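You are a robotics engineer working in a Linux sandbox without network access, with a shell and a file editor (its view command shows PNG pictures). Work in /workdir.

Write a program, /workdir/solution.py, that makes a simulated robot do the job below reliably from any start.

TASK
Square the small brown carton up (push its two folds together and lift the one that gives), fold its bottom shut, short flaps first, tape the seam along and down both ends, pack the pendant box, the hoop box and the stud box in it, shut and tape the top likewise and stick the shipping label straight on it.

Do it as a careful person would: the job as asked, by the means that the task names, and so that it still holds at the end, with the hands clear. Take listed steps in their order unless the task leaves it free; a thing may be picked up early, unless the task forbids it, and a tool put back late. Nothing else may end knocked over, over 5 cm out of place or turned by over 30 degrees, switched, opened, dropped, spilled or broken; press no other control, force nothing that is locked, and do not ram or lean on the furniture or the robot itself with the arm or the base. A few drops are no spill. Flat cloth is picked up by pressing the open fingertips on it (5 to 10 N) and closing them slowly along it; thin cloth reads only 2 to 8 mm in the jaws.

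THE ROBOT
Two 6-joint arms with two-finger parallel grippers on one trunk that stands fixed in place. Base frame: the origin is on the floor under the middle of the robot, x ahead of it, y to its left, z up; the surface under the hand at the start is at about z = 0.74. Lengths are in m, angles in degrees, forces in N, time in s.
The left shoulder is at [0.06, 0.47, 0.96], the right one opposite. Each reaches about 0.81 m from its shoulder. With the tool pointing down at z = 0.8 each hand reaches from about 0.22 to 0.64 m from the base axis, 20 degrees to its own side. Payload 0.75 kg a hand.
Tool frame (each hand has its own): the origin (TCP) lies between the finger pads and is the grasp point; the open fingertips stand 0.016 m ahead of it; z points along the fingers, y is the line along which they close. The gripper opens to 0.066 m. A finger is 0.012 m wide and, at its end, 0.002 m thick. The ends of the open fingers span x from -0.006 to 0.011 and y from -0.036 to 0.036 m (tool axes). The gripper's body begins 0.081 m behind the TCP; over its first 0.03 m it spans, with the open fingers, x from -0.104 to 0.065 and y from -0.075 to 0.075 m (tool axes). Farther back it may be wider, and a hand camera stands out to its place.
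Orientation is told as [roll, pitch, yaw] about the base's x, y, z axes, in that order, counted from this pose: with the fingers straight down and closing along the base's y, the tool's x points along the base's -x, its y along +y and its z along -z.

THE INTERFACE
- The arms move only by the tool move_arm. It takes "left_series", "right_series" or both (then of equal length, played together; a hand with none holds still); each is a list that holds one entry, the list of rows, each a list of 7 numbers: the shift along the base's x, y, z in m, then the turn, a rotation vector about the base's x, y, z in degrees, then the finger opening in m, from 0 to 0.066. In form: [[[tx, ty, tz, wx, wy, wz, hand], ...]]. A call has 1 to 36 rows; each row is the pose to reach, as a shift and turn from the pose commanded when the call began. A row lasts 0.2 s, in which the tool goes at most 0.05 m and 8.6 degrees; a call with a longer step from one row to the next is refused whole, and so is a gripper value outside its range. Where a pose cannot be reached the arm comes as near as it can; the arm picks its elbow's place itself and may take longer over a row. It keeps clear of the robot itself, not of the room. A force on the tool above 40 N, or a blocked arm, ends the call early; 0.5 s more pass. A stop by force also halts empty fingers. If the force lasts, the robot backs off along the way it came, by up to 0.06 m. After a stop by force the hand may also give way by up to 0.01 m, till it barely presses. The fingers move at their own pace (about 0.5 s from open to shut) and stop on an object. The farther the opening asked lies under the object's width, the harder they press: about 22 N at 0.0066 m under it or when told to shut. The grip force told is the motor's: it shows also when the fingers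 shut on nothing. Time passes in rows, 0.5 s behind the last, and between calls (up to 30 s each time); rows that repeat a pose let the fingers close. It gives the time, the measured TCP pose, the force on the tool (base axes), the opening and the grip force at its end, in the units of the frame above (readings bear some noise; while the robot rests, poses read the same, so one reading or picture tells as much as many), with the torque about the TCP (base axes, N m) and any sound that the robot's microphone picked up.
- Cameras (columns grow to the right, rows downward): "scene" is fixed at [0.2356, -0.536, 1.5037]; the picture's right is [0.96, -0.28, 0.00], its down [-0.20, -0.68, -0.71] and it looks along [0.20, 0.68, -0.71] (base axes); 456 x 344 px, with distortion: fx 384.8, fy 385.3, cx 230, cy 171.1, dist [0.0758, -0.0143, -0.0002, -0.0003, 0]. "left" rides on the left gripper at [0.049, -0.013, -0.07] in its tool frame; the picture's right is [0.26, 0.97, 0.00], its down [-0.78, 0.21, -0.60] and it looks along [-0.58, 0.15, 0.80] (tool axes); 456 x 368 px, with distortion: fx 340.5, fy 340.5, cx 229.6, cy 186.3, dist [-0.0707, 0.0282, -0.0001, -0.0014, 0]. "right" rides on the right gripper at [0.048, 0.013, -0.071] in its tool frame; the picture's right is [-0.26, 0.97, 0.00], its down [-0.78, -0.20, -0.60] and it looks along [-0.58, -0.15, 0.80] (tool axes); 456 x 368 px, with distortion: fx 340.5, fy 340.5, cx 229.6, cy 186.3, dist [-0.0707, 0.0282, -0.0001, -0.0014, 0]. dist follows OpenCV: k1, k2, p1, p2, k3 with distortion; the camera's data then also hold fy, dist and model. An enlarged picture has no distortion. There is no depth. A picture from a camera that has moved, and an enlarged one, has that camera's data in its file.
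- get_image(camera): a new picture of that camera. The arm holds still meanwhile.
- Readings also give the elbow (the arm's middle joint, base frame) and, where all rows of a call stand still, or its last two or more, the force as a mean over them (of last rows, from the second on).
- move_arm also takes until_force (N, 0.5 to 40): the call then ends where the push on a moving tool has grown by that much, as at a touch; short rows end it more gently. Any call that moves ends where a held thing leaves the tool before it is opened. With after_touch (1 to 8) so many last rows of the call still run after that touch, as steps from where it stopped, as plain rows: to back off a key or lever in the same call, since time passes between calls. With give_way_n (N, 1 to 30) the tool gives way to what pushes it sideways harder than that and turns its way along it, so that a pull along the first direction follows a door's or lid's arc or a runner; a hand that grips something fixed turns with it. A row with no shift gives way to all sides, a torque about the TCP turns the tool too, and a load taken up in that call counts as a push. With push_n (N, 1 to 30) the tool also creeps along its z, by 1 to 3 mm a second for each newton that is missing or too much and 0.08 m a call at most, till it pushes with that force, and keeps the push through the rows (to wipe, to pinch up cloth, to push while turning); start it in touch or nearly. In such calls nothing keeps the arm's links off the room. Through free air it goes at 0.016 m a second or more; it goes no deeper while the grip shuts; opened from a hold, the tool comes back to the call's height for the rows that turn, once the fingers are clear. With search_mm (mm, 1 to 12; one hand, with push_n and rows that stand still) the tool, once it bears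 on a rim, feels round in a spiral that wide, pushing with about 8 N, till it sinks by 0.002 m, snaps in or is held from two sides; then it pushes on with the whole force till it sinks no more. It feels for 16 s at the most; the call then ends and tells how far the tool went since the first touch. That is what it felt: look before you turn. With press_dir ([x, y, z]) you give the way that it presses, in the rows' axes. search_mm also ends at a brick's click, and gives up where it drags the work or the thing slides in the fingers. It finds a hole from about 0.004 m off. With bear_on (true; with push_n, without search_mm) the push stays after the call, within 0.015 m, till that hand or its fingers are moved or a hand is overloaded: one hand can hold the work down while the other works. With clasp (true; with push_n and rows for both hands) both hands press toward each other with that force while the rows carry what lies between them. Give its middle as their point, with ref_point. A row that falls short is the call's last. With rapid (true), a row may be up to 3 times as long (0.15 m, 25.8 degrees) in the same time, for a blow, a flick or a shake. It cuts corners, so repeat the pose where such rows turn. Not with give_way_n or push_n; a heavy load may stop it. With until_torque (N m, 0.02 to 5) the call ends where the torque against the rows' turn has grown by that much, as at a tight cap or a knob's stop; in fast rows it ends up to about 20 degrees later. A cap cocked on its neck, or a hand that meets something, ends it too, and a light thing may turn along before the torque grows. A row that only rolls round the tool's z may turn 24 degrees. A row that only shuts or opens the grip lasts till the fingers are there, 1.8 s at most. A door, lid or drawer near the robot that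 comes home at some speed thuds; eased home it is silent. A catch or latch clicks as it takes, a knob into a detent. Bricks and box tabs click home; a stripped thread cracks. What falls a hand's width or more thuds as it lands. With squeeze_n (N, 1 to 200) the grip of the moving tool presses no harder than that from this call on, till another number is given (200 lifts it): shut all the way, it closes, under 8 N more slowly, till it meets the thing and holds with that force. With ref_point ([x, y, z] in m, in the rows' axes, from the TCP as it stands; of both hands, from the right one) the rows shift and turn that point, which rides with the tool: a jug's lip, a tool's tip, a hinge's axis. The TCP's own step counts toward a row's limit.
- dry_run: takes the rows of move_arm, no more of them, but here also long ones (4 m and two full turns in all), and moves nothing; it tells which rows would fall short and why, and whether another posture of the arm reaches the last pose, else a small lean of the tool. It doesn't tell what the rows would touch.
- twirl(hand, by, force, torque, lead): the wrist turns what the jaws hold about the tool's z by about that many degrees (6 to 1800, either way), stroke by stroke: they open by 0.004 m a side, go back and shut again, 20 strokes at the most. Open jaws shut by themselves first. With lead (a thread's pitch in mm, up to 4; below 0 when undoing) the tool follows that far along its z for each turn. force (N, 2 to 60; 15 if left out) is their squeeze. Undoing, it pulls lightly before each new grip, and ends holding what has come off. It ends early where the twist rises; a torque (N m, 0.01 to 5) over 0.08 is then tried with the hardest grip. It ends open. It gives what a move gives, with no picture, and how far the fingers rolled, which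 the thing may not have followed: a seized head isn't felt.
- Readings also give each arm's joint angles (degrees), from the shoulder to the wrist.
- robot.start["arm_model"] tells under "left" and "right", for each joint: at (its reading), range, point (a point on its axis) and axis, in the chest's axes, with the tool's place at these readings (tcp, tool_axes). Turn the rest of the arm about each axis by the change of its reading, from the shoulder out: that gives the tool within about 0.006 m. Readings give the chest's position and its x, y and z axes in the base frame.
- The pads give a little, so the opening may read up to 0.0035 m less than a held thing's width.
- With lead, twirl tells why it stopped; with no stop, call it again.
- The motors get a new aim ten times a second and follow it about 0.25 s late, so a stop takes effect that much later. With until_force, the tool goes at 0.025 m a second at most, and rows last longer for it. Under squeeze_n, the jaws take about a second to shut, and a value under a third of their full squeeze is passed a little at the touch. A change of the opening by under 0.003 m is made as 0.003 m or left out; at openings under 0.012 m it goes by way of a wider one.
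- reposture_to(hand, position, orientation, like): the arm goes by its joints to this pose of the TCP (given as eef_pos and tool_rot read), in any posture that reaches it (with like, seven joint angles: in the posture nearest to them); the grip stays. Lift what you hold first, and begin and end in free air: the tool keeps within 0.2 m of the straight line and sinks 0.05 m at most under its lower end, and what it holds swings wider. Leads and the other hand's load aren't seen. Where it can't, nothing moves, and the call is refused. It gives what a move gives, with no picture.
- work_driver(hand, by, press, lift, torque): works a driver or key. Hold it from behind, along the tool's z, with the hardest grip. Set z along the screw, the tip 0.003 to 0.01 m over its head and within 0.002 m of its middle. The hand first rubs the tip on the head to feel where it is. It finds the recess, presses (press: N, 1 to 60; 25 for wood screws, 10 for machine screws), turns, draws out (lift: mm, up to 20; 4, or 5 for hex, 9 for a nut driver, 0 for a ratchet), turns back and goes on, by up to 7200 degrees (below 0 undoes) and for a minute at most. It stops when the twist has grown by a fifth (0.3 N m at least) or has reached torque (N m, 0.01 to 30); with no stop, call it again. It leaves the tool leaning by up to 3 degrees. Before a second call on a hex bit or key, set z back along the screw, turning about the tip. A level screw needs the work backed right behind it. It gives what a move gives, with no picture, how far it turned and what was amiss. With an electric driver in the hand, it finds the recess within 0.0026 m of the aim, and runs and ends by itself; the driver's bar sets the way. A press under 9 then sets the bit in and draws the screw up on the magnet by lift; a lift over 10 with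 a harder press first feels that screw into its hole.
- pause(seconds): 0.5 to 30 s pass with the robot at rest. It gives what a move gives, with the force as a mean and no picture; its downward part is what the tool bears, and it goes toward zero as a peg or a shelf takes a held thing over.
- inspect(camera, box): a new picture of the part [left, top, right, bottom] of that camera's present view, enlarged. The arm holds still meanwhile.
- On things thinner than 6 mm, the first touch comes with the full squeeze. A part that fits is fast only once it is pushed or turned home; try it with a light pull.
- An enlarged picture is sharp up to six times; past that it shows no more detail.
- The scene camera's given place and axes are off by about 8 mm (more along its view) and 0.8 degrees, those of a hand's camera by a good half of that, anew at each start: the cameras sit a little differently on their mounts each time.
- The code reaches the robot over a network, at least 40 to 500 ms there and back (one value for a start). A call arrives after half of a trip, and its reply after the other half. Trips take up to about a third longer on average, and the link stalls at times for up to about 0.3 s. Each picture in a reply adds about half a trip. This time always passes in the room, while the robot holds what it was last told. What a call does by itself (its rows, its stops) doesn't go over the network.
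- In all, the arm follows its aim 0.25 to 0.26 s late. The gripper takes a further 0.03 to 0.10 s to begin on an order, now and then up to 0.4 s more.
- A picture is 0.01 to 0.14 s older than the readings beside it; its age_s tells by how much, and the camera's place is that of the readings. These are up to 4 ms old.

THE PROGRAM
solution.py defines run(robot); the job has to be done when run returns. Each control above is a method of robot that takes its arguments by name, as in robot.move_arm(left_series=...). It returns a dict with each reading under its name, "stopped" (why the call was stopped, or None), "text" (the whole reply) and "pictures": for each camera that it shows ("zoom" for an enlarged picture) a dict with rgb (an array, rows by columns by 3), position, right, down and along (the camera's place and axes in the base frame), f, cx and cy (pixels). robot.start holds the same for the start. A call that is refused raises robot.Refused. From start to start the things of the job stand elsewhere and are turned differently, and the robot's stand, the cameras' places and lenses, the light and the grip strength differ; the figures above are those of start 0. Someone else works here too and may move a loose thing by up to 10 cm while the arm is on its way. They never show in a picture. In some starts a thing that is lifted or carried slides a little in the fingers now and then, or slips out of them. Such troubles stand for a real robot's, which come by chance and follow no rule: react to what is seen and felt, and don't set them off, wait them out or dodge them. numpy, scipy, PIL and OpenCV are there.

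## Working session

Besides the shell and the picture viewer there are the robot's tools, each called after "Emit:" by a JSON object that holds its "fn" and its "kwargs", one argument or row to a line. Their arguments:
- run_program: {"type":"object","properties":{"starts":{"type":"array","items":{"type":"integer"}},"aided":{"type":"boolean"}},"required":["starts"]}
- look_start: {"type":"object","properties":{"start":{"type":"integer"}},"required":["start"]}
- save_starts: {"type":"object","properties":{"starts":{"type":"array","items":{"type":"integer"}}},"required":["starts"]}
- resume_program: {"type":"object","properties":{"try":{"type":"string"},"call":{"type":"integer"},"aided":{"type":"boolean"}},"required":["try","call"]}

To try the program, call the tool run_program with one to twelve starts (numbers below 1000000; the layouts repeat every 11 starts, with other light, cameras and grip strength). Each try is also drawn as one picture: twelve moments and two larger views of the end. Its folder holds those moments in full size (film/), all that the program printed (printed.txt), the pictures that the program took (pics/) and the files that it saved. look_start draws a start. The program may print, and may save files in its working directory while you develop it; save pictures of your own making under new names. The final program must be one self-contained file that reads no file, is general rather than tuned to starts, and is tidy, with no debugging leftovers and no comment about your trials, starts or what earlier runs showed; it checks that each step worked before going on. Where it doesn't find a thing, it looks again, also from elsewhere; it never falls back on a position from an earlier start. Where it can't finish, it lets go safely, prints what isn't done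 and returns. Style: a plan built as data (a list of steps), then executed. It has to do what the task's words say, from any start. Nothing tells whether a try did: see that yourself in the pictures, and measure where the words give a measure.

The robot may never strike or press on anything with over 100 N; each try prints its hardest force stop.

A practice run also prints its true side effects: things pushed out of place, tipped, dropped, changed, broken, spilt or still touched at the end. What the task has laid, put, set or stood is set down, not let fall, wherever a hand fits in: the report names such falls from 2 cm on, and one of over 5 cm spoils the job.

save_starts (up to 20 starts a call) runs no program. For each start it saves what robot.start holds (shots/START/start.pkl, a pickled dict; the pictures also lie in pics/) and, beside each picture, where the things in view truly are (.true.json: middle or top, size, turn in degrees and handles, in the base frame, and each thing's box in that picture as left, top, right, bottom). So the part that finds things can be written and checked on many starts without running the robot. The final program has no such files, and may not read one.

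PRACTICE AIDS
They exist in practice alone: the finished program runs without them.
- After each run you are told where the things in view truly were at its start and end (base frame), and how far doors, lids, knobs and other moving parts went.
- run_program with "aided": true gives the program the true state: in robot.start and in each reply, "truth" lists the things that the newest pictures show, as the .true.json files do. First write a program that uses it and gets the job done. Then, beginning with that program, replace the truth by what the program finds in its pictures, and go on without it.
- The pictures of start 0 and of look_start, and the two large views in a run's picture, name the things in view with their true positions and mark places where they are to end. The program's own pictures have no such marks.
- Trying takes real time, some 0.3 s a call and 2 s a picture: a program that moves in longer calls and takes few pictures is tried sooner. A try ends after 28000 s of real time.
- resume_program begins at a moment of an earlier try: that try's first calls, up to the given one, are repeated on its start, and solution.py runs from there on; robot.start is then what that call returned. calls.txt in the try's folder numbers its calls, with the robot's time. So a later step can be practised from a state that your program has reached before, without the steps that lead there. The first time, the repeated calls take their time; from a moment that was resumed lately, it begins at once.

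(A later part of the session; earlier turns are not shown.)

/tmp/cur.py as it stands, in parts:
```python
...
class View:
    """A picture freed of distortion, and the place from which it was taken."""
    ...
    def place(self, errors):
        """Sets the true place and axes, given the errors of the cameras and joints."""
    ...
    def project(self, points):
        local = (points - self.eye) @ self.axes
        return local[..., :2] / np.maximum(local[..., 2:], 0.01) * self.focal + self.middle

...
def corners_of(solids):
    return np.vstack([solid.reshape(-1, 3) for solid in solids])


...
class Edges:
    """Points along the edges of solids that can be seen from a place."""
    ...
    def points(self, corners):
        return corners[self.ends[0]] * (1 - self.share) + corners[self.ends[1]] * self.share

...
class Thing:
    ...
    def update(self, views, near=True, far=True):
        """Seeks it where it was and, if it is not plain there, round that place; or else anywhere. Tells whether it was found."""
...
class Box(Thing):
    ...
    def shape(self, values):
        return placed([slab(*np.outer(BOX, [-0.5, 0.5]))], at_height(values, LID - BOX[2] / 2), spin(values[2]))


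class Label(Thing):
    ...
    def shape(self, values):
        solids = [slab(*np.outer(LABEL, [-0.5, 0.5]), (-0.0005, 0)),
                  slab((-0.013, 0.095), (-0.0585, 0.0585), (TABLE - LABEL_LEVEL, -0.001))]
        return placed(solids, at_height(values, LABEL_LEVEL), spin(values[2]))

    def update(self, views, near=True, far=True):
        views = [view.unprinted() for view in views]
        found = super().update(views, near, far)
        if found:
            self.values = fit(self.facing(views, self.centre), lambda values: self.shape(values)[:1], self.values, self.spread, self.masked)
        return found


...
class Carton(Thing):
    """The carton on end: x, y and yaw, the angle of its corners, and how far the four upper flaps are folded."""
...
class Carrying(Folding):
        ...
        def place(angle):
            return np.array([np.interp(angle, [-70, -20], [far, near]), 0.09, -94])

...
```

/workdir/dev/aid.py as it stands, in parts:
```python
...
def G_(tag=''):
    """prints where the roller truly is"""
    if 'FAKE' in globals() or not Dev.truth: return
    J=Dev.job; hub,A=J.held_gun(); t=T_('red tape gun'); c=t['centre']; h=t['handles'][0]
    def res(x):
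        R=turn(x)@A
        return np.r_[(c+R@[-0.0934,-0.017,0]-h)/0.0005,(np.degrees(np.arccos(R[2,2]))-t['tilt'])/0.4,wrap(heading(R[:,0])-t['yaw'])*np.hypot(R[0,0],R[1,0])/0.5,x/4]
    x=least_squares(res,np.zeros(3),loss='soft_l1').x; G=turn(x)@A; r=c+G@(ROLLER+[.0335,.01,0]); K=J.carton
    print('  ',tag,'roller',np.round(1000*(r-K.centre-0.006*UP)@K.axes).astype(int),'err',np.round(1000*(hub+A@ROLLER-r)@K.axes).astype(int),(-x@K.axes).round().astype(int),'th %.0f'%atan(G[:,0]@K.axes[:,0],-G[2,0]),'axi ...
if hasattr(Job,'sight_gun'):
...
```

```bash
cd /workdir; cat src/c_fit.py; sed -n '/^GUN/,/^class Label/p' src/d_things.py; grep -n "ROLLER\|HANDLE" src/d_things.py
```

```text
# ---------------------------------------------------------------- fitting shapes to pictures
# A solid is a convex prism: its lower and its upper ring of corners. A shape gives solids for a vector of values.

def prism(outline, low, high):
    return np.array([np.c_[outline, np.full(len(outline), z)] for z in (low, high)])


def slab(x, y, z):
    return prism([(x[0], y[0]), (x[1], y[0]), (x[1], y[1]), (x[0], y[1])], *z)


def drum(centre, radius, z):
    return prism([centre + radius * toward(a)[:2] for a in range(0, 360, 15)], *z)


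def placed(solids, origin, axes):
    return [origin + solid @ axes.T for solid in solids]


def corners_of(solids):
    return np.vstack([solid.reshape(-1, 3) for solid in solids])


def faces(solid):
    """The outward normals of the sides and the two ends, and their offsets."""
    low, high = solid
    cap = np.cross(low[1] - low[0], low[2] - low[1])
    normals = unit(np.vstack([np.cross(np.roll(low, -1, 0) - low, high - low), cap, cap]))
    points = np.vstack([low, low[0], high[0]])
    normals *= np.sign(((points - solid.mean((0, 1))) * normals).sum(1))[:, None]
    return normals, (points * normals).sum(1)


def hidden(solids, eye, points):
    covered = np.zeros(len(points), bool)
    for solid in solids:
        normals, offsets = faces(solid)
        rate = (points - eye) @ normals.T + 1e-12
        meet = (offsets - 0.0002 - normals @ eye) / rate
        covered |= np.where(rate < 0, meet, 0).max(1) < np.where(rate > 0, meet, 1).min(1).clip(max=1)
    return covered


class Edges:
    """Points along the edges of solids that can be seen from a place."""

    def __init__(self, solids, eye, spacing, only=None):
        pairs, first = [], 0
        for number, solid in enumerate(solids):
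            ring = np.arange(solid.shape[1])
            normals, offsets = faces(solid)
            facing = (normals @ eye > offsets)[:-2]
            upright = ring if len(ring) == 4 else ring[facing != np.roll(facing, 1)]
            rims = np.c_[ring, np.roll(ring, -1)]
            if only is None or number in only:
                pairs += list(first + np.vstack([rims, rims + len(ring), np.c_[upright, upright + len(ring)]]))
            first += 2 * len(ring)
        corners = corners_of(solids)
        counts = [int(norm(corners[a] - corners[b]) / spacing + 0.75) for a, b in pairs]
        self.ends = np.repeat(pairs, counts, 0).T
        self.share = np.concatenate([(np.arange(n) + 0.5) / max(n, 1) for n in counts])[:, None]
        self.keep(~hidden(solids, eye, self.points(corners)))

    def keep(self, chosen):
        self.ends, self.share = self.ends[:, chosen], self.share[chosen]

    def points(self, corners):
        return corners[self.ends[0]] * (1 - self.share) + corners[self.ends[1]] * self.share

    def across(self, view, corners):
        """The directions across the edges in a picture."""
        pixels = view.project(corners)
        return unit((pixels[self.ends[1]] - pixels[self.ends[0]] + 1e-9) @ [[0, 1], [-1, 0]])


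def contrast(slopes, across):
    """How much of an edge there is across a direction."""
    x, y = across[..., :1], across[..., 1:]
    return norm(slopes[..., 0, :] * x + slopes[..., 1, :] * y) - norm(slopes[..., 1, :] * x - slopes[..., 0, :] * y)


def trace(view, solids, reach, masked, only=None, spacing=0.007):
    """Seeks the picture's edges beside those of the solids. Gives the edge points, their pixels, the directions
    across, how far off (in m) the picture's edges lie, and how plain they are."""
    corners, edges = corners_of(solids), Edges(solids, view.eye, spacing, only)
    pixels = view.project(edges.points(corners))
    edges.keep(view.shows(pixels) & ~(masked & view.at(view.arms, pixels)))
    points, across = edges.points(corners), edges.across(view, corners)
    pixels, size = view.project(points), view.pixel_size(points)
    if not len(points):
        return edges, pixels, across, size, size
    steps = np.linspace(-1, 1, 21)
    offsets = np.maximum(reach / size, 1.5)[:, None] * steps
    probes = (pixels[:, None] + offsets[..., None] * across[:, None]).astype(np.float32)
    slopes = np.stack([cv2.remap(view.slopes[:, :, k], probes, None, cv2.INTER_LINEAR) for k in (0, 1)], 2)
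    strength = contrast(slopes, across[:, None]) * ~(masked & view.at(view.arms, probes))
    peak = (strength >= np.roll(strength, 1, 1)) & (strength > np.roll(strength, -1, 1)) & (abs(steps) < 1)
    plain = np.tanh(strength.clip(0)) * peak
    best = np.arange(len(points)), (plain * (1 - 0.6 * steps ** 2)).argmax(1)
    return edges, pixels, across, offsets[best] * size, plain[best]


def fit(views, shape, values, spread, masked=True, reaches=(0.008, 0.006, 0.004, 0.003, 0.002, 0.002)):
    """Draws the shape's edges onto those of the pictures. The values keep within about their spread of the first."""
    first = values = np.array(values, float)
    free = np.diag(spread)[np.flatnonzero(spread)]
    for reach in reaches:
        solids, moved = shape(values), np.array([corners_of(shape(values + step / 100)) for step in free])
        matrix, pull = np.eye(len(free)), free @ (first - values) / (free ** 2).sum(1)
        for view in views:
            edges, pixels, across, off, plain = trace(view, solids, reach, masked)
            size = view.pixel_size(edges.points(corners_of(solids)))
            slope = np.array([((view.project(edges.points(c)) - pixels) * across).sum(1) * size * 100 for c in moved])
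            weight = plain ** 2 / (1 + (2.5 * off / reach) ** 2) / 0.003 ** 2
            matrix, pull = matrix + slope * weight @ slope.T, pull + slope * weight @ off
        values = values + np.linalg.solve(matrix, pull) @ free
    return values


def agreement(views, solids, masked=True, only=None, reach=0.0015):
    """The share of the solids' visible edges that the pictures show."""
    plain = np.concatenate([trace(view, solids, reach, masked, only)[4] for view in views])
    return plain.sum() / (len(plain) + 5)


def sweep(views, shape, values, reach, turns, step, masked=True, count=3):
    """Tries a shape, whose first values are x, y and yaw, all over a patch of the table. Gives the best places."""
    line = np.arange(-reach, reach + 1e-6, step)
    shifts = np.array([(x, y, 0) for x in line for y in line], np.float32)
    scores = np.zeros((len(turns), len(shifts)))
    for view in views:
        width = 2 * int(0.6 * step / view.pixel_size(at_height(values, TABLE)) + 0.5) + 1
        maps = np.array([cv2.dilate(np.tanh(contrast(view.slopes, toward(a)[:2]).clip(0) / 1.5) * ~(masked & view.arms),
                                    np.ones((width, width))) for a in range(0, 180, 15)])
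        maps = maps - 0.8 * np.array([cv2.blur(m, (5 * width, 5 * width)) for m in maps])
        maps[:, [0, -1]] = maps[:, :, [0, -1]] = 0
        for k, angle in enumerate(turns):
            solids = shape(np.r_[values[:2], values[2] + angle, values[3:]])
            corners, edges = corners_of(solids), Edges(solids, view.eye, 2.5 * step)
            kind = np.rint(heading(edges.across(view, corners).T) / 15).astype(int) % 12
            pixels = view.project(edges.points(corners) + shifts[:, None])
            column, row = np.clip(np.rint(pixels), 0, np.subtract(view.size, 1)).astype(int).transpose(2, 0, 1)
            scores[k] += maps[kind, row, column].sum(1) / np.sqrt(len(kind))
    found = []
    for _ in range(count):
        k, j = np.unravel_index(scores.argmax(), scores.shape)
        found.append(np.r_[values[:2] + shifts[j, :2], values[2] + turns[k], values[3:]])
        scores[np.ix_(abs(wrap(np.subtract(turns, turns[k]))) < 7, norm(shifts - shifts[j]) < 2.5 * step)] = -np.inf
    return found
GUN = [slab((-0.187, -0.0585), (-0.038, -0.016), (-0.015, 0.015)), drum(np.zeros(2), 0.054, (-0.024, 0.024)),
       drum(np.zeros(2), 0.038, (0.024, 0.026)), drum(ROLLER[:2], 0.0125, (-0.024, 0.026))]


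def carton_solids(corner, folds, legs):
    """The walls, with those flaps that are not folded yet, and the upper flaps. x runs along the carton and z through it.
    Walls and folds go left, right, near, far."""
    long, wide = HALF_LONG * X, HALF_WIDE * toward(corner)
    walls, flaps = [], []
    for k, (middle, along) in enumerate(((-long, wide), (long, wide), (-wide, long), (wide, long))):
        out = np.cross(unit(along), UP)
        out *= np.sign(out @ middle)
        half, middle, across, rim = norm(along), middle + CARD / 2 * out, (-CARD / 2, CARD / 2), (SHORT_RIM, LONG_RIM)[k // 2]
        height = -rim - FLAP * legs, rim + FLAP * (folds is None)
        walls += placed([slab((-half, half), across, height)], middle, np.c_[unit(along), out, UP])
        if folds is not None:
            flaps += placed([slab((0.002 - half, half - 0.002), across, (0, FLAP))], middle + rim * UP,
                            np.c_[unit(along), arc(folds[k], out, 1), arc(90 + folds[k], out, 1)])
    return walls + flaps


def likeness(views, points, hue, masked=False):
    """How much the pictures show a hue at each of the points, from 0 to 1."""
    total, seen, leeway = 0, 0, (0.45 if hue[0] > 0 else 0.9, 0.2, 0.2)
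    for view in views:
        pixels = view.project(points)
        valid = view.shows(pixels) & ~(masked & view.at(view.arms, pixels))
        total, seen = total + valid * np.exp(-norm((view.at(view.hues, pixels) - hue) / leeway) ** 2), seen + valid
    return total / (seen + 0.3)


def peaks(image, count):
    """The places on the table at which a map stands out from what lies round them."""
    image = cv2.blur(image, (11, 11)) - 1.5 * cv2.blur(image, (35, 35))
    for _ in range(count):
        place = GRID[np.unravel_index(image.argmax(), image.shape)]
        image[norm(GRID - place) < 0.05] = -1
        yield place


class Thing:
    """Something to be found in pictures. Its values begin with x, y and yaw."""
    level, hue, patch = TABLE, None, None   # the height, hue and half size of a plain part round its origin
    radius, stray, masked, enough, sure = 0.09, 0.024, True, 0.4, 0.6
    spread, turns = [0.01, 0.01, 5], np.arange(0, 180, 6.0)

    def __init__(self, name):
        self.name, self.values = name, np.zeros(len(self.spread))

    @property
    def centre(self):
        return at_height(self.values, self.level)

    @property
    def axes(self):
        return spin(self.values[2])

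    def facing(self, views, point):
        """The views that show a point best."""
        views = [view for view in views if view.shows(view.project(point), 15)]
        return sorted(views, key=lambda view: norm(view.project(point) - np.divide(view.size, 2)))[:6]

    def score(self, views, values):
        score = agreement(views, self.shape(values), self.masked)
        if self.hue is not None:
            spots = np.array(list(itertools.product(*np.outer(self.patch, np.linspace(-1, 1, 7)), [0])))
            points = at_height(values, self.level) + spots @ spin(values[2]).T
            score *= min(1, 3.5 * likeness(views, points, self.hue, self.masked).mean())
        return score

    def best(self, views, values, reach, turns, step, count=2):
        views = self.facing(views, at_height(values, self.level))
        fits = [fit(views, self.shape, guess, self.spread, self.masked)
                for guess in sweep(views, self.shape, values, reach, turns, step, self.masked, count if views else 0)]
        return max([(self.score(views, found), found) for found in fits], key=lambda pair: pair[0], default=(0, values))

    def anywhere(self, views, within=2.0):
        alike = likeness(views, GRID + self.level * UP, self.hue) * (norm(GRID - at_height(self.values, 0)) < within)
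        return [self.best(views, place, 0.024, self.turns, 0.004) for place in peaks(alike, 4)]

    def around(self, views):
        return self.anywhere(views, 0.17)

    def update(self, views, near=True, far=True):
        """Seeks it where it was and, if it is not plain there, round that place; or else anywhere. Tells whether it was found."""
        if near:
            results = [self.best(views, self.values, self.stray, np.arange(-9, 10, 3.0), self.stray / 8)]
            if views and far and results[0][0] < self.sure:
                results += [(score - 0.08, values) for score, values in self.around(views)]
        else:
            results = self.anywhere(views)
        self.quality, values = max(results, key=lambda pair: pair[0], default=(0, None))
        if self.quality >= self.enough:
            self.values = values
        return self.quality >= self.enough


class Box(Thing):
    level, patch, enough, sure = LID, (0.038, 0.021), 0.48, 0.66

    def __init__(self, name):
        super().__init__(name)
        self.hue = BOX_HUES[name]

    def shape(self, values):
        return placed([slab(*np.outer(BOX, [-0.5, 0.5]))], at_height(values, LID - BOX[2] / 2), spin(values[2]))


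class Label(Thing):
15:ROLLER, HANDLE, GUN_LEVEL = np.array([0.1075, -0.06, 0]), np.array([-0.0835, -0.027, 0]), TABLE + 0.029
17:       drum(np.zeros(2), 0.038, (0.024, 0.026)), drum(ROLLER[:2], 0.0125, (-0.024, 0.026))]
```

```bash
cd /workdir; for d in runs/10[5-9]_* runs/11[1-79]_*; do [ -f $d/log.txt ] || continue; n=$(grep -c roller $d/log.txt); [ $n -gt 5 ] || continue; echo "$d"; grep -E "^ +[0-9]+ \[ ?(0.13 |-0.13 |-0.122)" $d/log.txt | sed -E 's/F \[[^]]*\]//; s/axis u,z//; s/ +/ /g' | awk '{k=$2$3; if(k!=p) print "  ",$0; p=k}' | grep -v "\-0.122" | cut -c1-110; done
```

```text
runs/108_start56
    382 [ 0.13 -0.052 8. ] roller [132 -4 -51] err [ 0 2 -6] [ 0 0 -2] th 8 [1 0]
    414 [-0.13 -0.008 63. ] roller [-134 2 -12] err [ 0 0 -6] [0 2 0] th 63 [0 0]
    755 [ 0.13 -0.044 8. ] roller [131 -2 -44] err [-3 1 -5] [0 0 3] th 8 [-2 0]
    787 [-0.13 -0.008 63. ] roller [-139 -6 -9] err [ 1 7 -5] [0 1 2] th 62 [-3 0]
runs/108_start57
    453 [ 0.13 -0.052 8. ] roller [132 4 -55] err [-2 0 -2] [1 0 1] th 8 [-1 1]
    485 [-0.13 -0.008 63. ] roller [-138 6 -9] err [-2 -1 -3] [1 1 1] th 61 [-1 0]
    819 [ 0.13 -0.044 8. ] roller [129 -4 -48] err [-2 3 -4] [1 0 0] th 8 [0 2]
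    854 [-0.13 -0.008 63. ] roller [-135 -5 -11] err [-1 5 -4] [1 1 2] th 62 [-3 1]
runs/108_start59
    430 [ 0.13 -0.052 8. ] roller [133 -6 -50] err [-2 5 -6] [ 0 1 -1] th 8 [1 0]
    463 [-0.13 -0.008 63. ] roller [-138 -3 -8] err [ 1 5 -6] [1 2 0] th 63 [0 0]
runs/108_start62
runs/108_start63
    401 [ 0.13 -0.052 8. ] roller [135 -9 -53] err [-8 4 -3] [0 1 1] th 8 [-1 0]
    531 [-0.13 -0.008 63. ] roller [-132 -14 -6] err [-2 18 -8] [3 1 4] th 62 [-4 3]
    881 [ 0.13 -0.044 8. ] roller [130 1 -48] err [-5 -4 1] [-2 0 -1] th 7 [ 1 -2]
    916 [-0.13 -0.008 63. ] roller [-130 2 -11] err [-6 -1 -3] [-1 0 0] th 61 [ 0 -1]
runs/109_start66
    453 [ 0.13 -0.052 8. ] roller [131 2 -51] err [-1 2 -1] [0 0 0] th 8 [0 0]
    490 [-0.13 -0.008 63. ] roller [-133 -2 -11] err [-2 6 -1] [1 1 1] th 61 [-2 0]
    826 [ 0.13 -0.044 8. ] roller [130 -4 -47] err [-1 2 -1] [1 1 0] th 8 [0 1]
    864 [-0.13 -0.008 63. ] roller [-133 -1 -11] err [-3 8 -2] [1 1 2] th 62 [-3 1]
runs/109_start69
    411 [ 0.13 -0.052 8. ] roller [127 5 -46] err [ 3 -1 -6] [-1 -1 1] th 8 [-1 -1]
    448 [-0.13 -0.008 63. ] roller [-145 1 -13] err [ 7 3 -2] [2 0 0] th 60 [0 2]
    803 [ 0.13 -0.044 8. ] roller [129 0 -47] err [ 1 0 -3] [0 0 0] th 7 [0 0]
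    842 [-0.13 -0.008 63. ] roller [-136 -3 -15] err [ 2 4 -2] [1 0 1] th 61 [-2 1]
runs/109_start71
    379 [ 0.13 -0.052 8. ] roller [130 5 -49] err [ 0 -4 -3] [-1 0 2] th 8 [-2 -1]
    440 [-0.13 -0.008 63. ] roller [-131 6 -10] err [-3 -2 0] [-1 0 0] th 61 [-1 -2]
    954 [ 0.13 -0.044 8. ] roller [128 4 -49] err [ 1 -5 0] [-2 -1 -1] th 7 [ 1 -2]
    992 [-0.13 -0.008 63. ] roller [-133 2 -17] err [-2 1 2] [-1 -1 0] th 60 [-1 -1]
runs/109_start72
    360 [ 0.13 -0.052 8. ] roller [131 0 -50] err [-4 1 -3] [0 1 0] th 9 [0 0]
    397 [-0.13 -0.008 63. ] roller [-135 5 -6] err [-1 -2 -6] [-1 2 0] th 62 [-1 -1]
    809 [ 0.13 -0.044 8. ] roller [130 -1 -46] err [-2 0 -3] [0 1 0] th 8 [0 0]
    848 [-0.13 -0.008 63. ] roller [-136 2 -10] err [ 1 2 -5] [1 1 1] th 62 [-2 1]
runs/109_start75
    487 [ 0.13 -0.052 8. ] roller [130 1 -50] err [ 2 -1 -3] [ 0 -1 0] th 7 [0 0]
    617 [-0.13 -0.008 63. ] roller [-132 1 -10] err [-2 3 -3] [-1 0 1] th 61 [-1 -1]
runs/109_start76
    611 [ 0.13 -0.052 8. ] roller [136 0 -50] err [-3 1 -2] [1 1 1] th 9 [-1 1]
    648 [-0.13 -0.008 63. ] roller [-133 -3 -11] err [-3 5 -1] [1 1 2] th 61 [-3 0]
    979 [ 0.13 -0.044 8. ] roller [130 2 -45] err [-4 0 -6] [0 0 1] th 7 [-1 1]
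    1018 [-0.13 -0.008 63. ] roller [-135 -8 -11] err [ 0 9 -5] [1 1 2] th 62 [-2 1]
runs/111_start1002
    395 [ 0.13 -0.052 8. ] roller [131 4 -51] err [ 1 -3 0] [-1 0 1] th 8 [-1 -1]
    432 [-0.13 -0.008 63. ] roller [-136 3 -13] err [0 1 1] [2 1 0] th 61 [0 1]
    799 [ 0.13 -0.044 8. ] roller [128 0 -44] err [ 2 0 -4] [0 0 0] th 7 [0 0]
    838 [-0.13 -0.008 63. ] roller [-138 -1 -13] err [3 4 0] [2 0 1] th 61 [-1 1]
runs/111_start1003
    411 [ 0.13 -0.052 8. ] roller [131 5 -49] err [ 3 -4 -1] [0 0 1] th 8 [-2 0]
    447 [-0.13 -0.008 63. ] roller [-138 6 -10] err [ 2 -3 -1] [0 1 1] th 61 [-2 -1]
    787 [ 0.13 -0.044 8. ] roller [128 -6 -47] err [ 0 4 -4] [ 1 0 -2] th 8 [1 2]
    830 [-0.13 -0.008 63. ] roller [-138 -4 -12] err [ 2 5 -4] [2 1 2] th 62 [-3 2]
runs/116_start69
    449 [-0.13 -0.008 63. ] roller [-143 3 -12] err [ 6 3 -3] [2 0 0] th 61 [0 2]
runs/117_start69
    519 [ 0.13 -0.052 8. ] roller [128 0 -49] err [ 1 2 -5] [ 0 -1 -2] th 7 [2 0]
    554 [-0.13 -0.008 63. ] roller [-139 0 -11] err [ 4 4 -2] [2 0 0] th 61 [-1 2]
runs/119_start1008
    494 [ 0.13 -0.052 8. ] roller [129 -3 -54] err [-2 4 -2] [ 1 1 -1] th 9 [1 1]
    531 [-0.13 -0.008 63. ] roller [-137 2 -9] err [ 2 2 -1] [1 1 1] th 62 [-2 0]
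```

```bash
cd /workdir; sed -n '/^class Carton/,$p' src/d_things.py; cat src/e_job.py; ls runs/118_start1011/pics | grep png | sed -n '/^3[0-9][0-9]\|^4[0-9][0-9]/p' | tr '\n' ' '; cat runs/118_start1011/pics/461_zoom.json runs/118_start1011/pics/462_right.json
```

```text
class Carton(Thing):
    """The carton on end: x, y and yaw, the angle of its corners, and how far the four upper flaps are folded."""
    radius, stray, enough, sure, spread = 0.17, 0.048, 0.28, 0.45, [0.01, 0.01, 5, 4, 6, 6, 6, 6]
    legs = True     # the lower flaps are still open, and it stands on them

    @property
    def middle(self):
        return at_height(self.values, TABLE + LONG_RIM + (FLAP if self.legs else CARD / 2))

    @property
    def level(self):
        return self.middle[2] + SHORT_RIM

    @property
    def folds(self):
        return self.values[4:]

    def shape(self, values):
        return placed(carton_solids(values[3], values[4:], self.legs), at_height(values, self.middle[2]), spin(values[2]))

    def around(self, views):
        return [self.best(views, self.values, 0.12, np.arange(-36, 37, 4.0), 0.006, 3)]

    def anywhere(self, views):
        return [self.best(views, self.values, 0.2, np.arange(-90, 90, 5.0), 0.008, 4)]

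    def recognise(self, views, states):
        """Finds which of several states the flaps are in, and how far the long ones are folded."""
        fits = [self.best(views, np.r_[self.values[:4], folds], self.stray, np.arange(-9, 10, 3.0), self.stray / 8) for folds in states]
        self.values = max(fits, key=lambda pair: pair[0])[1]
        if 15 < self.folds[2] < 75:
            for k in (2, 3):
                self.read_fold(views, k, 0, 70)

    def read_fold(self, views, k, low, high, trust=0):
        """Finds how far a flap is folded, between two bounds. With trust, only plain edges overrule what is expected."""
        def shown(angle):
            self.values[4 + k] = angle
            solids = self.shape(self.values)
            return sum((trace(view, solids, 0.0025, True, [4 + k])[4] - 0.3).sum() for view in views) + trust * (abs(angle - expected) < 8)

        self.values, expected = self.values.copy(), self.folds[k]
        self.values[4 + k] = max(np.arange(low, high + 1, 2.5), key=shown)


def table_edge(wood):
    """How far ahead of the robot the table begins, given a map of where wood shows."""
    profile = np.percentile(wood[:45, 40:200], 70, axis=1)
    return GRID[np.flatnonzero(profile < 0.5 * np.median(profile[-8:])).max(initial=0), 0, 0]


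def bare_up_to(wood, near, right, left):
    """How far ahead a strip of the table is bare."""
    x, y = GRID[:, 0, 0], GRID[0, :, 1]
    taken = (cv2.medianBlur(wood.astype(np.float32), 5)[:, (y > right) & (y < left)] < 0.25).sum(1) > 3
    return x[taken & (x > near)].min(initial=x[-1])


# ---------------------------------------------------------------- looking and reaching

PARK = {'left': np.array([0.0, -40, 135, 0, 75, 0]), 'right': np.array([-50.0, -40, 135, 0, 75, 0])}
# Postures from which the hand cameras see the table from many sides.
LOOKS = np.array([[82, -10, 138, -85, 57, -25], [28, 17, 82, 7, 76, -80], [25, 4, 96, 9, 57, -117],
                  [6, 17, 97, -108, -88, -146], [6, -2, 140, 101, 69, 16], [87, 28, 80, 110, -64, 41],
                  [86, 43, 61, 108, -93, 87], [85, -9, 139, 89, -64, 149], [51, 46, 37, 8, 86, 122],
                  [59, 36, 58, -3, 81, 78]], float)
SIGHT = unit([-0.43, 0, 0.89])      # the way in which a hand camera looks past the fingers


class Bench:
    """Knows where the things are, and gets the hands to them."""

    def __init__(self, robot):
        self.bot = Bot(robot)
        self.left, self.right = self.hands = self.bot.hands
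        self.eyes = Eyes(self.bot)
        self.boxes = {name: Box(name) for name in BOX_HUES}
        self.label, self.gun, self.blank, self.carton = Label('label'), Gun('tape gun'), Blank('carton'), Carton('carton')

    def park(self, *hands):
        for hand in hands or self.hands:
            if abs(hand.q - PARK[hand.side]).max() > 3:
                self.bot.move_joints(hand, PARK[hand.side])

    def put_back(self, hand):
        """Sets down what a hand holds, the way it was taken up."""
        (above, *lift), posture = hand.taken
        self.bot.move_joints(hand, posture)
        hand.load, hand.taken = NOTHING, None
        self.bot.go(hand, *lift[-2::-1], step=0.008)
        self.bot.grip(hand, above[2])
        self.bot.fly(hand, above, step=0.015)

    def let_go(self):
        """Draws the hands back from wherever they are, puts back what they hold and parks them."""
        for hand in self.hands:
            hand.halt()
            if hand.width < 0.01 and hand.taken:
                hand.load, hand.taken = NOTHING, None
            if hand.pos[2] < TABLE + 0.27:
                back = -0.04 * at_height(hand.R[:, 2], 0) ** 3
                with contextlib.suppress(Failed):
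                    self.bot.fly(hand, (hand.p + back + 0.02 * UP,), (at_height(hand.p + back, max(hand.p[2] + 0.06, TABLE + 0.23)),), step=0.012)
        for hand in self.hands:
            with contextlib.suppress(Failed):
                if hand.taken:
                    self.put_back(hand)
                self.park(hand)

    def survey(self):
        """Looks at the table from many sides, which tells the errors of joints and cameras, and finds all things."""
        blocks = self.bot.blocks
        blocks.update(things=Block((0.6, 0), (0.9, 1.4), TABLE + 0.11), back=Block((0.85, 0), (0.56, 1.4), 1.1))
        for hand in self.hands:
            self.bot.hop(hand, hand.q - [0, 2, 0, 0, 0, 0])
        self.park()
        views = [self.eyes.zoom(np.array([x, y, LID]), 0.17) for x, y in ((.42, -.1), (.42, .15), (.42, .4), (.62, .2))]
        views = [view for view in views if view]
        for hand in self.hands:
            for q in LOOKS:
                self.bot.move_joints(hand, q)
                views.append(self.eyes.look(hand))
            self.park(hand)
        self.eyes.calibrate(views)
        things = [*self.boxes.values(), self.label, self.gun, self.blank]
        doubtful = [thing for thing in things if not thing.update(views, near=False) or thing.quality < thing.sure - 0.1]
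        if doubtful:
            views += self.scan()
        for thing in things:
            if thing in doubtful and not thing.update(views, near=False):
                raise Failed(f'the {thing.name} is not to be seen')
            self.note(thing)
        wood = likeness(views, GRID + TABLE * UP, WOOD, True)
        self.edge = table_edge(wood)
        del blocks['things'], blocks['back']
        blocks['leaflet'] = Block((bare_up_to(wood, 0.5, 0.25, 0.38) + 0.25, 0.275), (0.4, 0.35), 1.1)
        front = bare_up_to(wood, 0.4, -0.65, -0.3)
        blocks['display'] = Block([(front + 0.2, -0.65), (front + 0.27, -0.65)], (0.4, 0.6), np.array([TABLE + 0.05, 1.1]))
        self.lane = np.array([max(self.edge + 0.075, 0.29), -0.3])
        self.queue = sorted(self.boxes, key=lambda name: norm(self.boxes[name].values[:2] - self.lane))
        blocks['wall'] = Block((0.5, self.gun.values[1] + 0.35), (1, 0.4), 1.6)

    def note(self, thing):
        """Has the arms keep clear of a thing."""
        along, yaw = thing.axes[:, 0], thing.values[2]
        if isinstance(thing, Box):
            block = Block(thing.centre, BOX[:2], LID, yaw)
        elif thing is self.label:
            block = Block(thing.centre + 0.026 * along, (0.142, 0.12), LABEL_LEVEL, yaw)
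        elif thing is self.gun:
            middles = thing.centre + np.array([(-0.12, -0.027, 0), (0, 0, 0), (0.08, -0.04, 0)]) @ thing.axes.T
            block = Block(middles, [(0.14, 0.03), (0.112, 0.112), (0.1, 0.08)], thing.level - np.array([0.01, 0, 0]), yaw)
        elif thing is self.blank:
            run, rise = 2 * HALF_WIDE * toward(thing.values[3])[:2]
            block = Block(thing.centre + run / 2 * along, (0.21 + abs(run), 0.24), TABLE + 2 * CARD + rise, yaw)
        else:
            block = Block(thing.centre, (0.208, 0.158), thing.level + 0.008 + FLAP * cos(thing.folds.min()), yaw)
        self.bot.blocks[thing.name] = block

    def glance(self, thing):
        """Pictures of a thing from all cameras that face it."""
        views = [self.eyes.zoom(thing.centre, thing.radius)]
        for hand in self.hands:
            ray = (thing.centre - hand.pos) @ hand.rot - LENS * [1, hand.sign, 1]
            if 0.1 < norm(ray) < 0.6 and unit(ray) @ (LENS_AXES[:, 2] * [1, hand.sign, 1]) > cos(28):
                views.append(self.eyes.look(hand))
        views = [view for view in views if view]
        for view, hand in itertools.product(views, self.hands):
            middles, radii = hand.balls(hand.q_read + hand.offset)
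            view.cover(middles[0, len(GRIPPER):-6], radii[len(GRIPPER):-6])
        return views

    def peer(self, hand, point, aside=0):
        """Holds a hand's camera over a place, if it can."""
        course = heading(point - hand.shoulder)
        for lean, distance, swing in itertools.product((0, 15, -15, 30), (0.28, 0.22), (aside, aside / 2, -20, 20)):
            axes = tilt(course + swing, lean)
            pose = point - axes @ (distance * SIGHT + LENS), axes, OPEN
            q = self.bot.posture_for(hand, [pose], margin=0.03)
            if q is not None and self.bot.apart(hand, q)[0] > 0.05:
                self.bot.travel(hand, [pose])
                return True
        return False

    def overview(self, thing):
        """Pictures of a thing with no arm over it: from the scene camera, and from a hand if the arms hide it from that."""
        views = self.glance(thing)
        points = corners_of(thing.shape(thing.values))
        if not any((view.shows(view.project(points)) & ~view.at(view.arms, view.project(points))).mean() > 0.7 for view in views):
            for hand in self.hands:
                if self.peer(hand, thing.centre):
                    views.append(self.eyes.look(hand))
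                    self.park(hand)
        return views

    def scan(self):
        """Pictures of the whole table from above."""
        views = []
        for hand in self.hands:
            for x, y in ((0.4, 0.6), (0.4, 0.4), (0.35, 0.15), (0.5, 0.1)):
                if self.peer(hand, np.array([x, hand.sign * y, LID]), -20):
                    views.append(self.eyes.look(hand))
            self.park(hand)
        return views

    def seek(self, thing, free=None):
        """Looks for a thing from elsewhere, with the hands that are free."""
        free, views = self.hands if free is None else free, []
        for aside in (0, 40, -40) if free else ():
            self.park(*free)
            views += [self.eyes.zoom(thing.centre, thing.radius + 0.1)] * (aside == 0)
            for hand in free:
                if self.peer(hand, thing.centre, aside):
                    views.append(self.eyes.look(hand))
                    self.park(hand)
            if thing.update([view for view in views if view]):
                return
        if len(free) < 2 or not thing.update([view for view in views if view] + self.scan(), near=False):
            raise Failed(f'the {thing.name} is not to be seen')

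    def find(self, thing, free=None):
        """Looks where a thing is now."""
        if not thing.update(self.glance(thing)):
            self.seek(thing, free)
        self.note(thing)

    def choose(self, route, options, ignore=()):
        """The first option, a hand and what else a route takes, with which that hand can go the route."""
        return next((option for option in options if self.bot.posture_for(option[0], route(*option), ignore) is not None), None)

    def line_up(self, thing, go, free=None):
        """Has go() bring the hands near a thing, and again till they are near where it is seen from there."""
        sought = False
        for _ in range(4):
            go()
            before = thing.values
            if thing.update(self.glance(thing)) or sought:
                self.note(thing)
                if norm(thing.values[:2] - before[:2]) < 0.025 and abs(wrap(thing.values[2] - before[2], 180)) < 12:
                    return go()
            else:
                self.seek(thing, free)
                self.note(thing)
                sought = True
        raise Failed(f'the {thing.name} does not stay where it is seen')

    def approach(self, thing, route, options, ignore=(), free=None):
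        """Brings a hand to the start of a route at a thing. Gives the hand and the route."""
        def go():
            option = self.choose(route, options, (thing.name, *ignore))
            if option is None:
                raise Failed(f'no hand gets at the {thing.name}')
            self.bot.travel(option[0], route(*option), (thing.name, *ignore))
            return option[0], route(*option)

        return self.line_up(thing, go, free)

    def drag(self, thing, hands, spot, top, moves):
        """Presses the spread fingertips on a spot of a thing and draws it along the table.
        The moves tell the spot's shift in x and y and the turn, from the start on; it makes as many as the arm can."""
        def route(hand, count, lean, way):
            axes = tilt(thing.values[2] + way, lean)
            tip = at_height(thing.centre + thing.axes @ spot, top + 0.003)
            return [by_tip(tip + 0.09 * UP + 0.03 * axes[:, 0], axes, OPEN), by_tip(tip, axes),
                    *[by_tip(tip + at_height(move, 0), spin(move[2]) @ axes) for move in moves[:count]]]

        options = itertools.product(hands, range(len(moves), 0, -1), (0, 12, 24), (0, 180) if thing is self.blank else (90, -90))
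        before = thing.centre
        hand, (_, start, *path) = self.approach(thing, route, list(options), ['table', *self.boxes])
        if norm(thing.centre - before) > 0.025:
            return
        legs = np.diff([start[0], *[pose[0] for pose in path]], axis=0)
        self.bot.fly(hand, (start[0] + 0.012 * UP,))
        self.bot.go(hand, start, step=0.006)
        self.bot.go(hand, start, start, start, *path[:-1], (path[-1][0] + 0.004 * unit(legs[-1]), path[-1][1]),
                    step=max(0.012, norm(legs).sum() / 26), push_n=7)
        self.bot.shift(hand, 0.05 * UP, step=0.02)
        self.bot.hop(hand, hand.q - [0, 4, 0, 0, 0, 0])
        move = moves[len(path) - 1]
        shift = at_height(move, 0) + (np.eye(3) - spin(move[2])) @ thing.axes @ spot
        thing.values = thing.values + np.r_[shift[:2], move[2], np.zeros(len(thing.values) - 3)]
        self.note(thing)
302_zoom.png 303_left.png 304_right.png 319_zoom.png 320_left.png 321_right.png 332_zoom.png 333_right.png 342_zoom.png 343_right.png 349_zoom.png 350_right.png 370_zoom.png 372_left.png 378_right.png 388_zoom.png 400_zoom.png 411_zoom.png 423_left.png 424_zoom.png 426_zoom.png 439_zoom.png 461_zoom.png 462_right.png {"position": [-0.3505, -0.6845, 1.507], "right": [0.7793, -0.6267, 0.0], "down": [-0.3275, -0.4073, -0.8526], "along": [0.5343, 0.6644, -0.5226], "f": 1462.7, "cx": 131.9, "cy": 239.3, "age_s": 0.04}{"position": [0.3623, 0.0787, 0.9909], "right": [-0.125, -0.9721, -0.1985], "down": [-0.8678, 0.2042, -0.4531], "along": [0.4809, 0.1157, -0.8691], "f": 340.5, "cx": 229.6, "cy": 186.3, "fy": 340.5, "dist": [-0.0707, 0.0282, -0.0001, -0.0014, 0], "model": "radial", "age_s": 0.041}
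```

```bash
cd /workdir; cat > dev/t_occ.py <<'E'
import sys,glob,json; import numpy as np; from PIL import Image
for f in sorted(glob.glob('/workdir/src/[a-y]_*.py')): exec(compile(open(f).read(),f,'exec'))
np.set_printoptions(precision=3,suppress=True,linewidth=190)
def load(d,n):
    p=json.load(open(f'runs/{d}/pics/{n}.json')); p['rgb']=np.array(Image.open(f'runs/{d}/pics/{n}.png').convert('RGB')); return View(p).place(np.zeros(30))
d=sys.argv[1]; K=Carton('carton'); K.values=np.array([.405,.122,-102,90,88,88,52,34.]); out=[]
for k,n in enumerate(sys.argv[2:]):
    n,*st=n.split(':'); v=load(d,n)
    if st: K.values[4:]=90
    ok=K.update([v],far=False); print(n,ok,'%.2f'%K.quality,K.values)
    im=v.rgb.copy(); im[v.arms]=im[v.arms]//2+np.array([0,0,60],np.uint8); S=K.shape(K.values)
    for p in v.project(Edges(S,v.eye,0.004).points(corners_of(S))): cv2.circle(im,tuple(p.round().astype(int)),1,(0,255,255),-1)
    out.append(im)
cv2.imwrite('pics/m.png',np.hstack([cv2.resize(o,(400,304)) for o in out])[...,::-1])
E
python3 dev/t_occ.py 118_start1011 400_zoom 426_zoom 439_zoom:s 461_zoom:s
```

```text
400_zoom True 0.68 [   0.4      0.116 -102.136   89.255   88.225   87.318   49.699   34.1  ]
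426_zoom True 0.66 [   0.4      0.115 -102.283   89.185   87.771   87.32    49.647   34.105]
439_zoom False 0.24 [   0.4      0.115 -102.283   89.185   90.      90.      90.      90.   ]
461_zoom True 0.31 [   0.407    0.123 -103.857   90.343   90.      90.006   90.416   90.305]
```

View /workdir/pics/m.png

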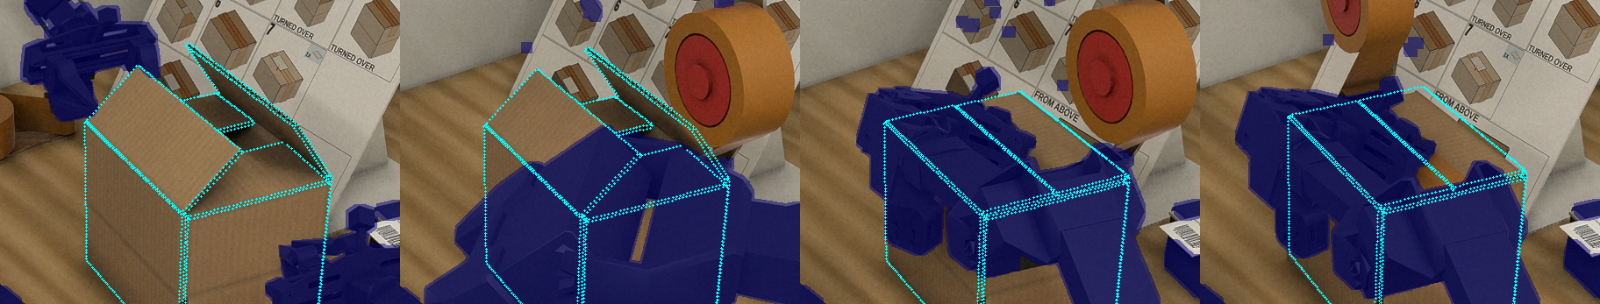

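```bash
cd /workdir; for d in 119_start1008 108_start63; do echo $d; grep -E "roller|heard|f[0-9]+ carton" runs/$d/log.txt | sed -E 's/axis u,z//; s/ +/ /g' | awk '/sight/{n++} n>=2 && n<3' | cut -c1-125 | head -58; done
```

```text
119_start1008
 sight grip [-0.08 -0.027 -0.003] tau 51 roller [143 -3 4] err [-3 3 -2] [ 1 1 -1] th 11 [0 0]
 f39 carton s q0.76 [0.402 0.121] [-102, 89, 88, 86, 49, 33] err [0, -1, 0, 0, 0, 0, 0, 0] 0s
 f40 carton s q0.69 [0.403 0.122] [-102, 90, 90, 90, 90, 91] err [1, 1, 0, 1, 0, 0, 1, 1] 0s
 494 [ 0.13 -0.052 8. ] F [ 2. -3. -8.] roller [129 -3 -54] err [-2 4 -2] [ 1 1 -1] th 9 [1 1]
 # 495 heard: rip
 496 [ 0.116 -0.052 8. 3. ] F [-6. 8. -7.] roller [118 6 -44] err [-6 1 -1] [0 2 1] th 6 [-2 0]
 498 [ 0.116 -0.052 8. 6.3 ] F [-6. 8. -9.] roller [117 4 -49] err [-18 6 3] [ 1 6 -3] th 4 [2 1]
 # 499 heard: rip
 500 [ 0.116 -0.006 8. 6.3 ] F [-7. 10. -8.] roller [113 3 -1] err [-18 5 4] [ 1 6 -3] th 3 [2 1]
 502 [ 0.1 0.022 10. ] F [ 8. -14. 1.] roller [103 4 25] err [-4 1 0] [0 2 0] th 12 [0 0]
 504 [ 0.088 0.022 12. ] F [ 8. -13. 0.] roller [92 5 26] err [-4 1 -1] [0 2 1] th 14 [-1 0]
 506 [ 0.083 0.02 12. ] F [ 7. -13. -1.] roller [88 7 25] err [-4 1 -1] [0 2 2] th 14 [-2 0]
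 # 507 heard: rip
 508 [ 0.083 0.012 12. 0. 12. ] F [ 4. -5. 12.] roller [84 2 12] err [-6 1 -1] [0 2 1] th 13 [0 1]
 # 509 heard: rip
 510 [ 0.075 0.012 14. 0. 12. ] F [ 4. -8. 4.] roller [74 1 12] err [-4 0 -1] [0 2 1] th 14 [-1 1]
 # 513 heard: rip
 514 [ 0.04 0.012 18. 0. 12. ] F [ 5. -8. 5.] roller [38 -1 12] err [-3 0 -1] [0 1 0] th 16 [-1 1]
 # 515 heard: rip, rip
 516 [-0.01 0.012 24. 0. 12. ] F [ 4. -7. 6.] roller [-16 2 12] err [-3 0 -1] [ 0 2 -1] th 20 [-1 1]
 # 517 heard: rip, rip
 518 [-0.07 0.012 38. 0. 12. ] F [ 6. -5. 5.] roller [-77 1 12] err [-4 0 -2] [0 2 0] th 29 [-3 0]
 f41 carton sr q0.59 [0.402 0.123] [-102, 90, 90, 90, 92, 91] err [-1, -1, 1, 0, 0, 0, 2, 1] 1s
 # 528 heard: rip
 529 [-0.122 -0.003 63. ] F [-7. -3. -4.] roller [-130 8 -3] err [ 1 4 -2] [1 1 1] th 62 [-2 0]
 531 [-0.13 -0.008 63. ] F [ 1. -1. 0.] roller [-137 2 -9] err [ 2 2 -1] [1 1 1] th 62 [-2 0]
 533 [-0.116 -0.008 63. -3. ] F [ 2. 2. -0.] roller [-116 -3 -7] err [2 2 1] [1 1 1] th 64 [-3 0]
 # 534 heard: rip
 535 [-0.116 -0.008 63. -7.5 ] F [ 1. 6. -1.] roller [-110 -11 -10] err [7 3 6] [ 1 -2 1] th 67 [-4 1]
 # 536 heard: rip
 537 [-0.116 -0.041 63. -7.5 ] F [ 1. 5. -0.] roller [-110 -11 -41] err [7 4 8] [ 1 -2 2] th 67 [-5 1]
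 # 538 heard: rip
 539 [-0.116 -0.041 50. -7.5 ] F [ 2. 6. -11.] roller [-110 -8 -37] err [9 3 6] [ 1 -2 2] th 56 [-4 1]
 541 [-0.116 -0.041 38. -7.5 ] F [ 2. 6. -10.] roller [-109 -8 -33] err [11 3 6] [ 1 -3 0] th 45 [-2 2]
 # 542 heard: snap
 543 [-0.116 -0.041 30. -7.5 ] F [ 2. 7. -10.] roller [-108 -5 -31] err [10 2 5] [ 1 -3 0] th 38 [0 2]
108_start63
 sight grip [-0.082 -0.024 0.001] tau 55 roller [144 5 -5] err [-4 -2 -4] [-1 1 0] th 9 [ 0 -4]
 f33 carton s q0.61 [0.398 0.107] [-100, 87, 91, 88, 54, 34] err [0, 1, 0, 0, 2, -1, 1, 0] 0s
 f34 carton s q0.68 [0.398 0.107] [-99, 87, 89, 90, 92, 90] err [0, 1, 0, 0, -1, 0, 3, 0] 0s
 401 [ 0.13 -0.052 8. ] F [ 8. -17. 1.] roller [135 -9 -53] err [-8 4 -3] [0 1 1] th 8 [-1 0]
 403 [ 0.116 -0.052 8. 3. ] F [ -6. 11. -10.] roller [119 -5 -49] err [-13 5 -2] [ 0 3 -2] th 6 [2 0]
 405 [ 0.116 -0.052 8. 6.3 ] F [ -8. 13. -10.] roller [118 -1 -53] err [-24 2 2] [0 6 3] th 3 [-4 0]
 406 [ 0.116 -0.006 8. 6.3 ] F [ -8. 13. -10.] roller [118 -1 -53] err [-24 2 2] [0 6 3] th 3 [-4 0]
 408 [ 0.135 -0.006 8. ] F [ 9. -19. 3.] roller [145 -12 -11] err [-11 3 -2] [-1 2 0] th 9 [0 0]
 410 [ 0.13 -0.052 8. ] F [ 8. -18. 0.] roller [138 -10 -57] err [-12 3 -1] [0 2 0] th 10 [0 0]
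 412 [ 0.116 -0.052 8. 3. ] F [-7. 11. -9.] roller [116 -5 -50] err [-11 4 0] [0 2 1] th 5 [-1 0]
 414 [ 0.13 -0.052 8. ] F [ 9. -18. -0.] roller [139 -1 -57] err [-12 3 0] [0 2 0] th 10 [0 0]
 416 [ 0.116 -0.052 8. 3. ] F [-8. 11. -9.] roller [117 3 -52] err [-13 4 1] [ 0 2 -2] th 6 [2 0]
 418 [ 0.116 -0.052 8. 7.8 ] F [ -9. 12. -11.] roller [117 9 -55] err [-27 2 5] [0 7 1] th 1 [-2 0]
 419 [ 0.116 -0.006 8. 7.8 ] F [ -9. 12. -11.] roller [117 9 -56] err [-27 2 6] [0 7 2] th 1 [-2 0]
 421 [ 0.135 -0.006 8. ] F [ 8. -18. 1.] roller [146 -4 -15] err [-12 3 0] [-1 2 0] th 9 [-1 0]
 423 [ 0.13 -0.052 8. ] F [ 9. -18. 0.] roller [139 0 -60] err [-11 3 1] [-1 2 -1] th 9 [1 0]
 425 [ 0.116 -0.052 8. 3. ] F [ -8. 13. -10.] roller [119 7 -54] err [-14 1 2] [-1 3 1] th 6 [-1 -1]
 427 [ 0.13 -0.052 8. ] F [ 9. -18. 0.] roller [137 -11 -60] err [-10 2 1] [-1 2 1] th 9 [-1 0]
 429 [ 0.116 -0.052 8. 3. ] F [-6. 11. -9.] roller [119 -5 -55] err [-14 1 3] [-1 3 1] th 6 [-1 -1]
 431 [ 0.116 -0.052 8. 7.8 ] F [-10. 14. -11.] roller [118 -2 -58] err [-28 1 8] [0 7 2] th 1 [-3 0]
 432 [ 0.116 -0.006 8. 7.8 ] F [-10. 14. -11.] roller [118 -2 -58] err [-28 1 8] [0 7 2] th 1 [-3 0]
 434 [ 0.135 -0.006 8. ] F [ 8. -19. 3.] roller [147 -16 -16] err [-13 3 4] [-1 2 -2] th 9 [1 0]
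 436 [ 0.13 -0.052 8. ] F [ 7. -17. -1.] roller [140 -10 -60] err [-12 0 3] [-1 2 1] th 9 [-1 -1]
 438 [ 0.116 -0.052 8. 3. ] F [ -8. 12. -10.] roller [116 -4 -56] err [-12 0 4] [-1 2 1] th 5 [-1 -1]
 440 [ 0.13 -0.052 8. ] F [ 7. -18. -1.] roller [140 -7 -62] err [-13 2 4] [-1 2 -1] th 9 [1 0]
 442 [ 0.116 -0.052 8. 3. ] F [-8. 10. -9.] roller [118 2 -57] err [-15 -1 5] [-1 3 1] th 6 [-1 -1]
 444 [ 0.116 -0.052 8. 9.3 ] F [ -9. 12. -10.] roller [107 8 -61] err [-26 -1 11] [-1 7 2] th -2 [-2 0]
 445 [ 0.116 -0.006 8. 9.3 ] F [ -9. 12. -10.] roller [107 8 -61] err [-26 -1 11] [-1 7 2] th -2 [-2 0]
 447 [ 0.135 -0.006 8. ] F [ 10. -20. 4.] roller [146 -5 -17] err [-11 -1 6] [-1 1 1] th 9 [-1 -1]
 taken, grip 27 roller [-534 84 -120] err [-5 12 3] [4 0 1] th -18 [-11 42]
```

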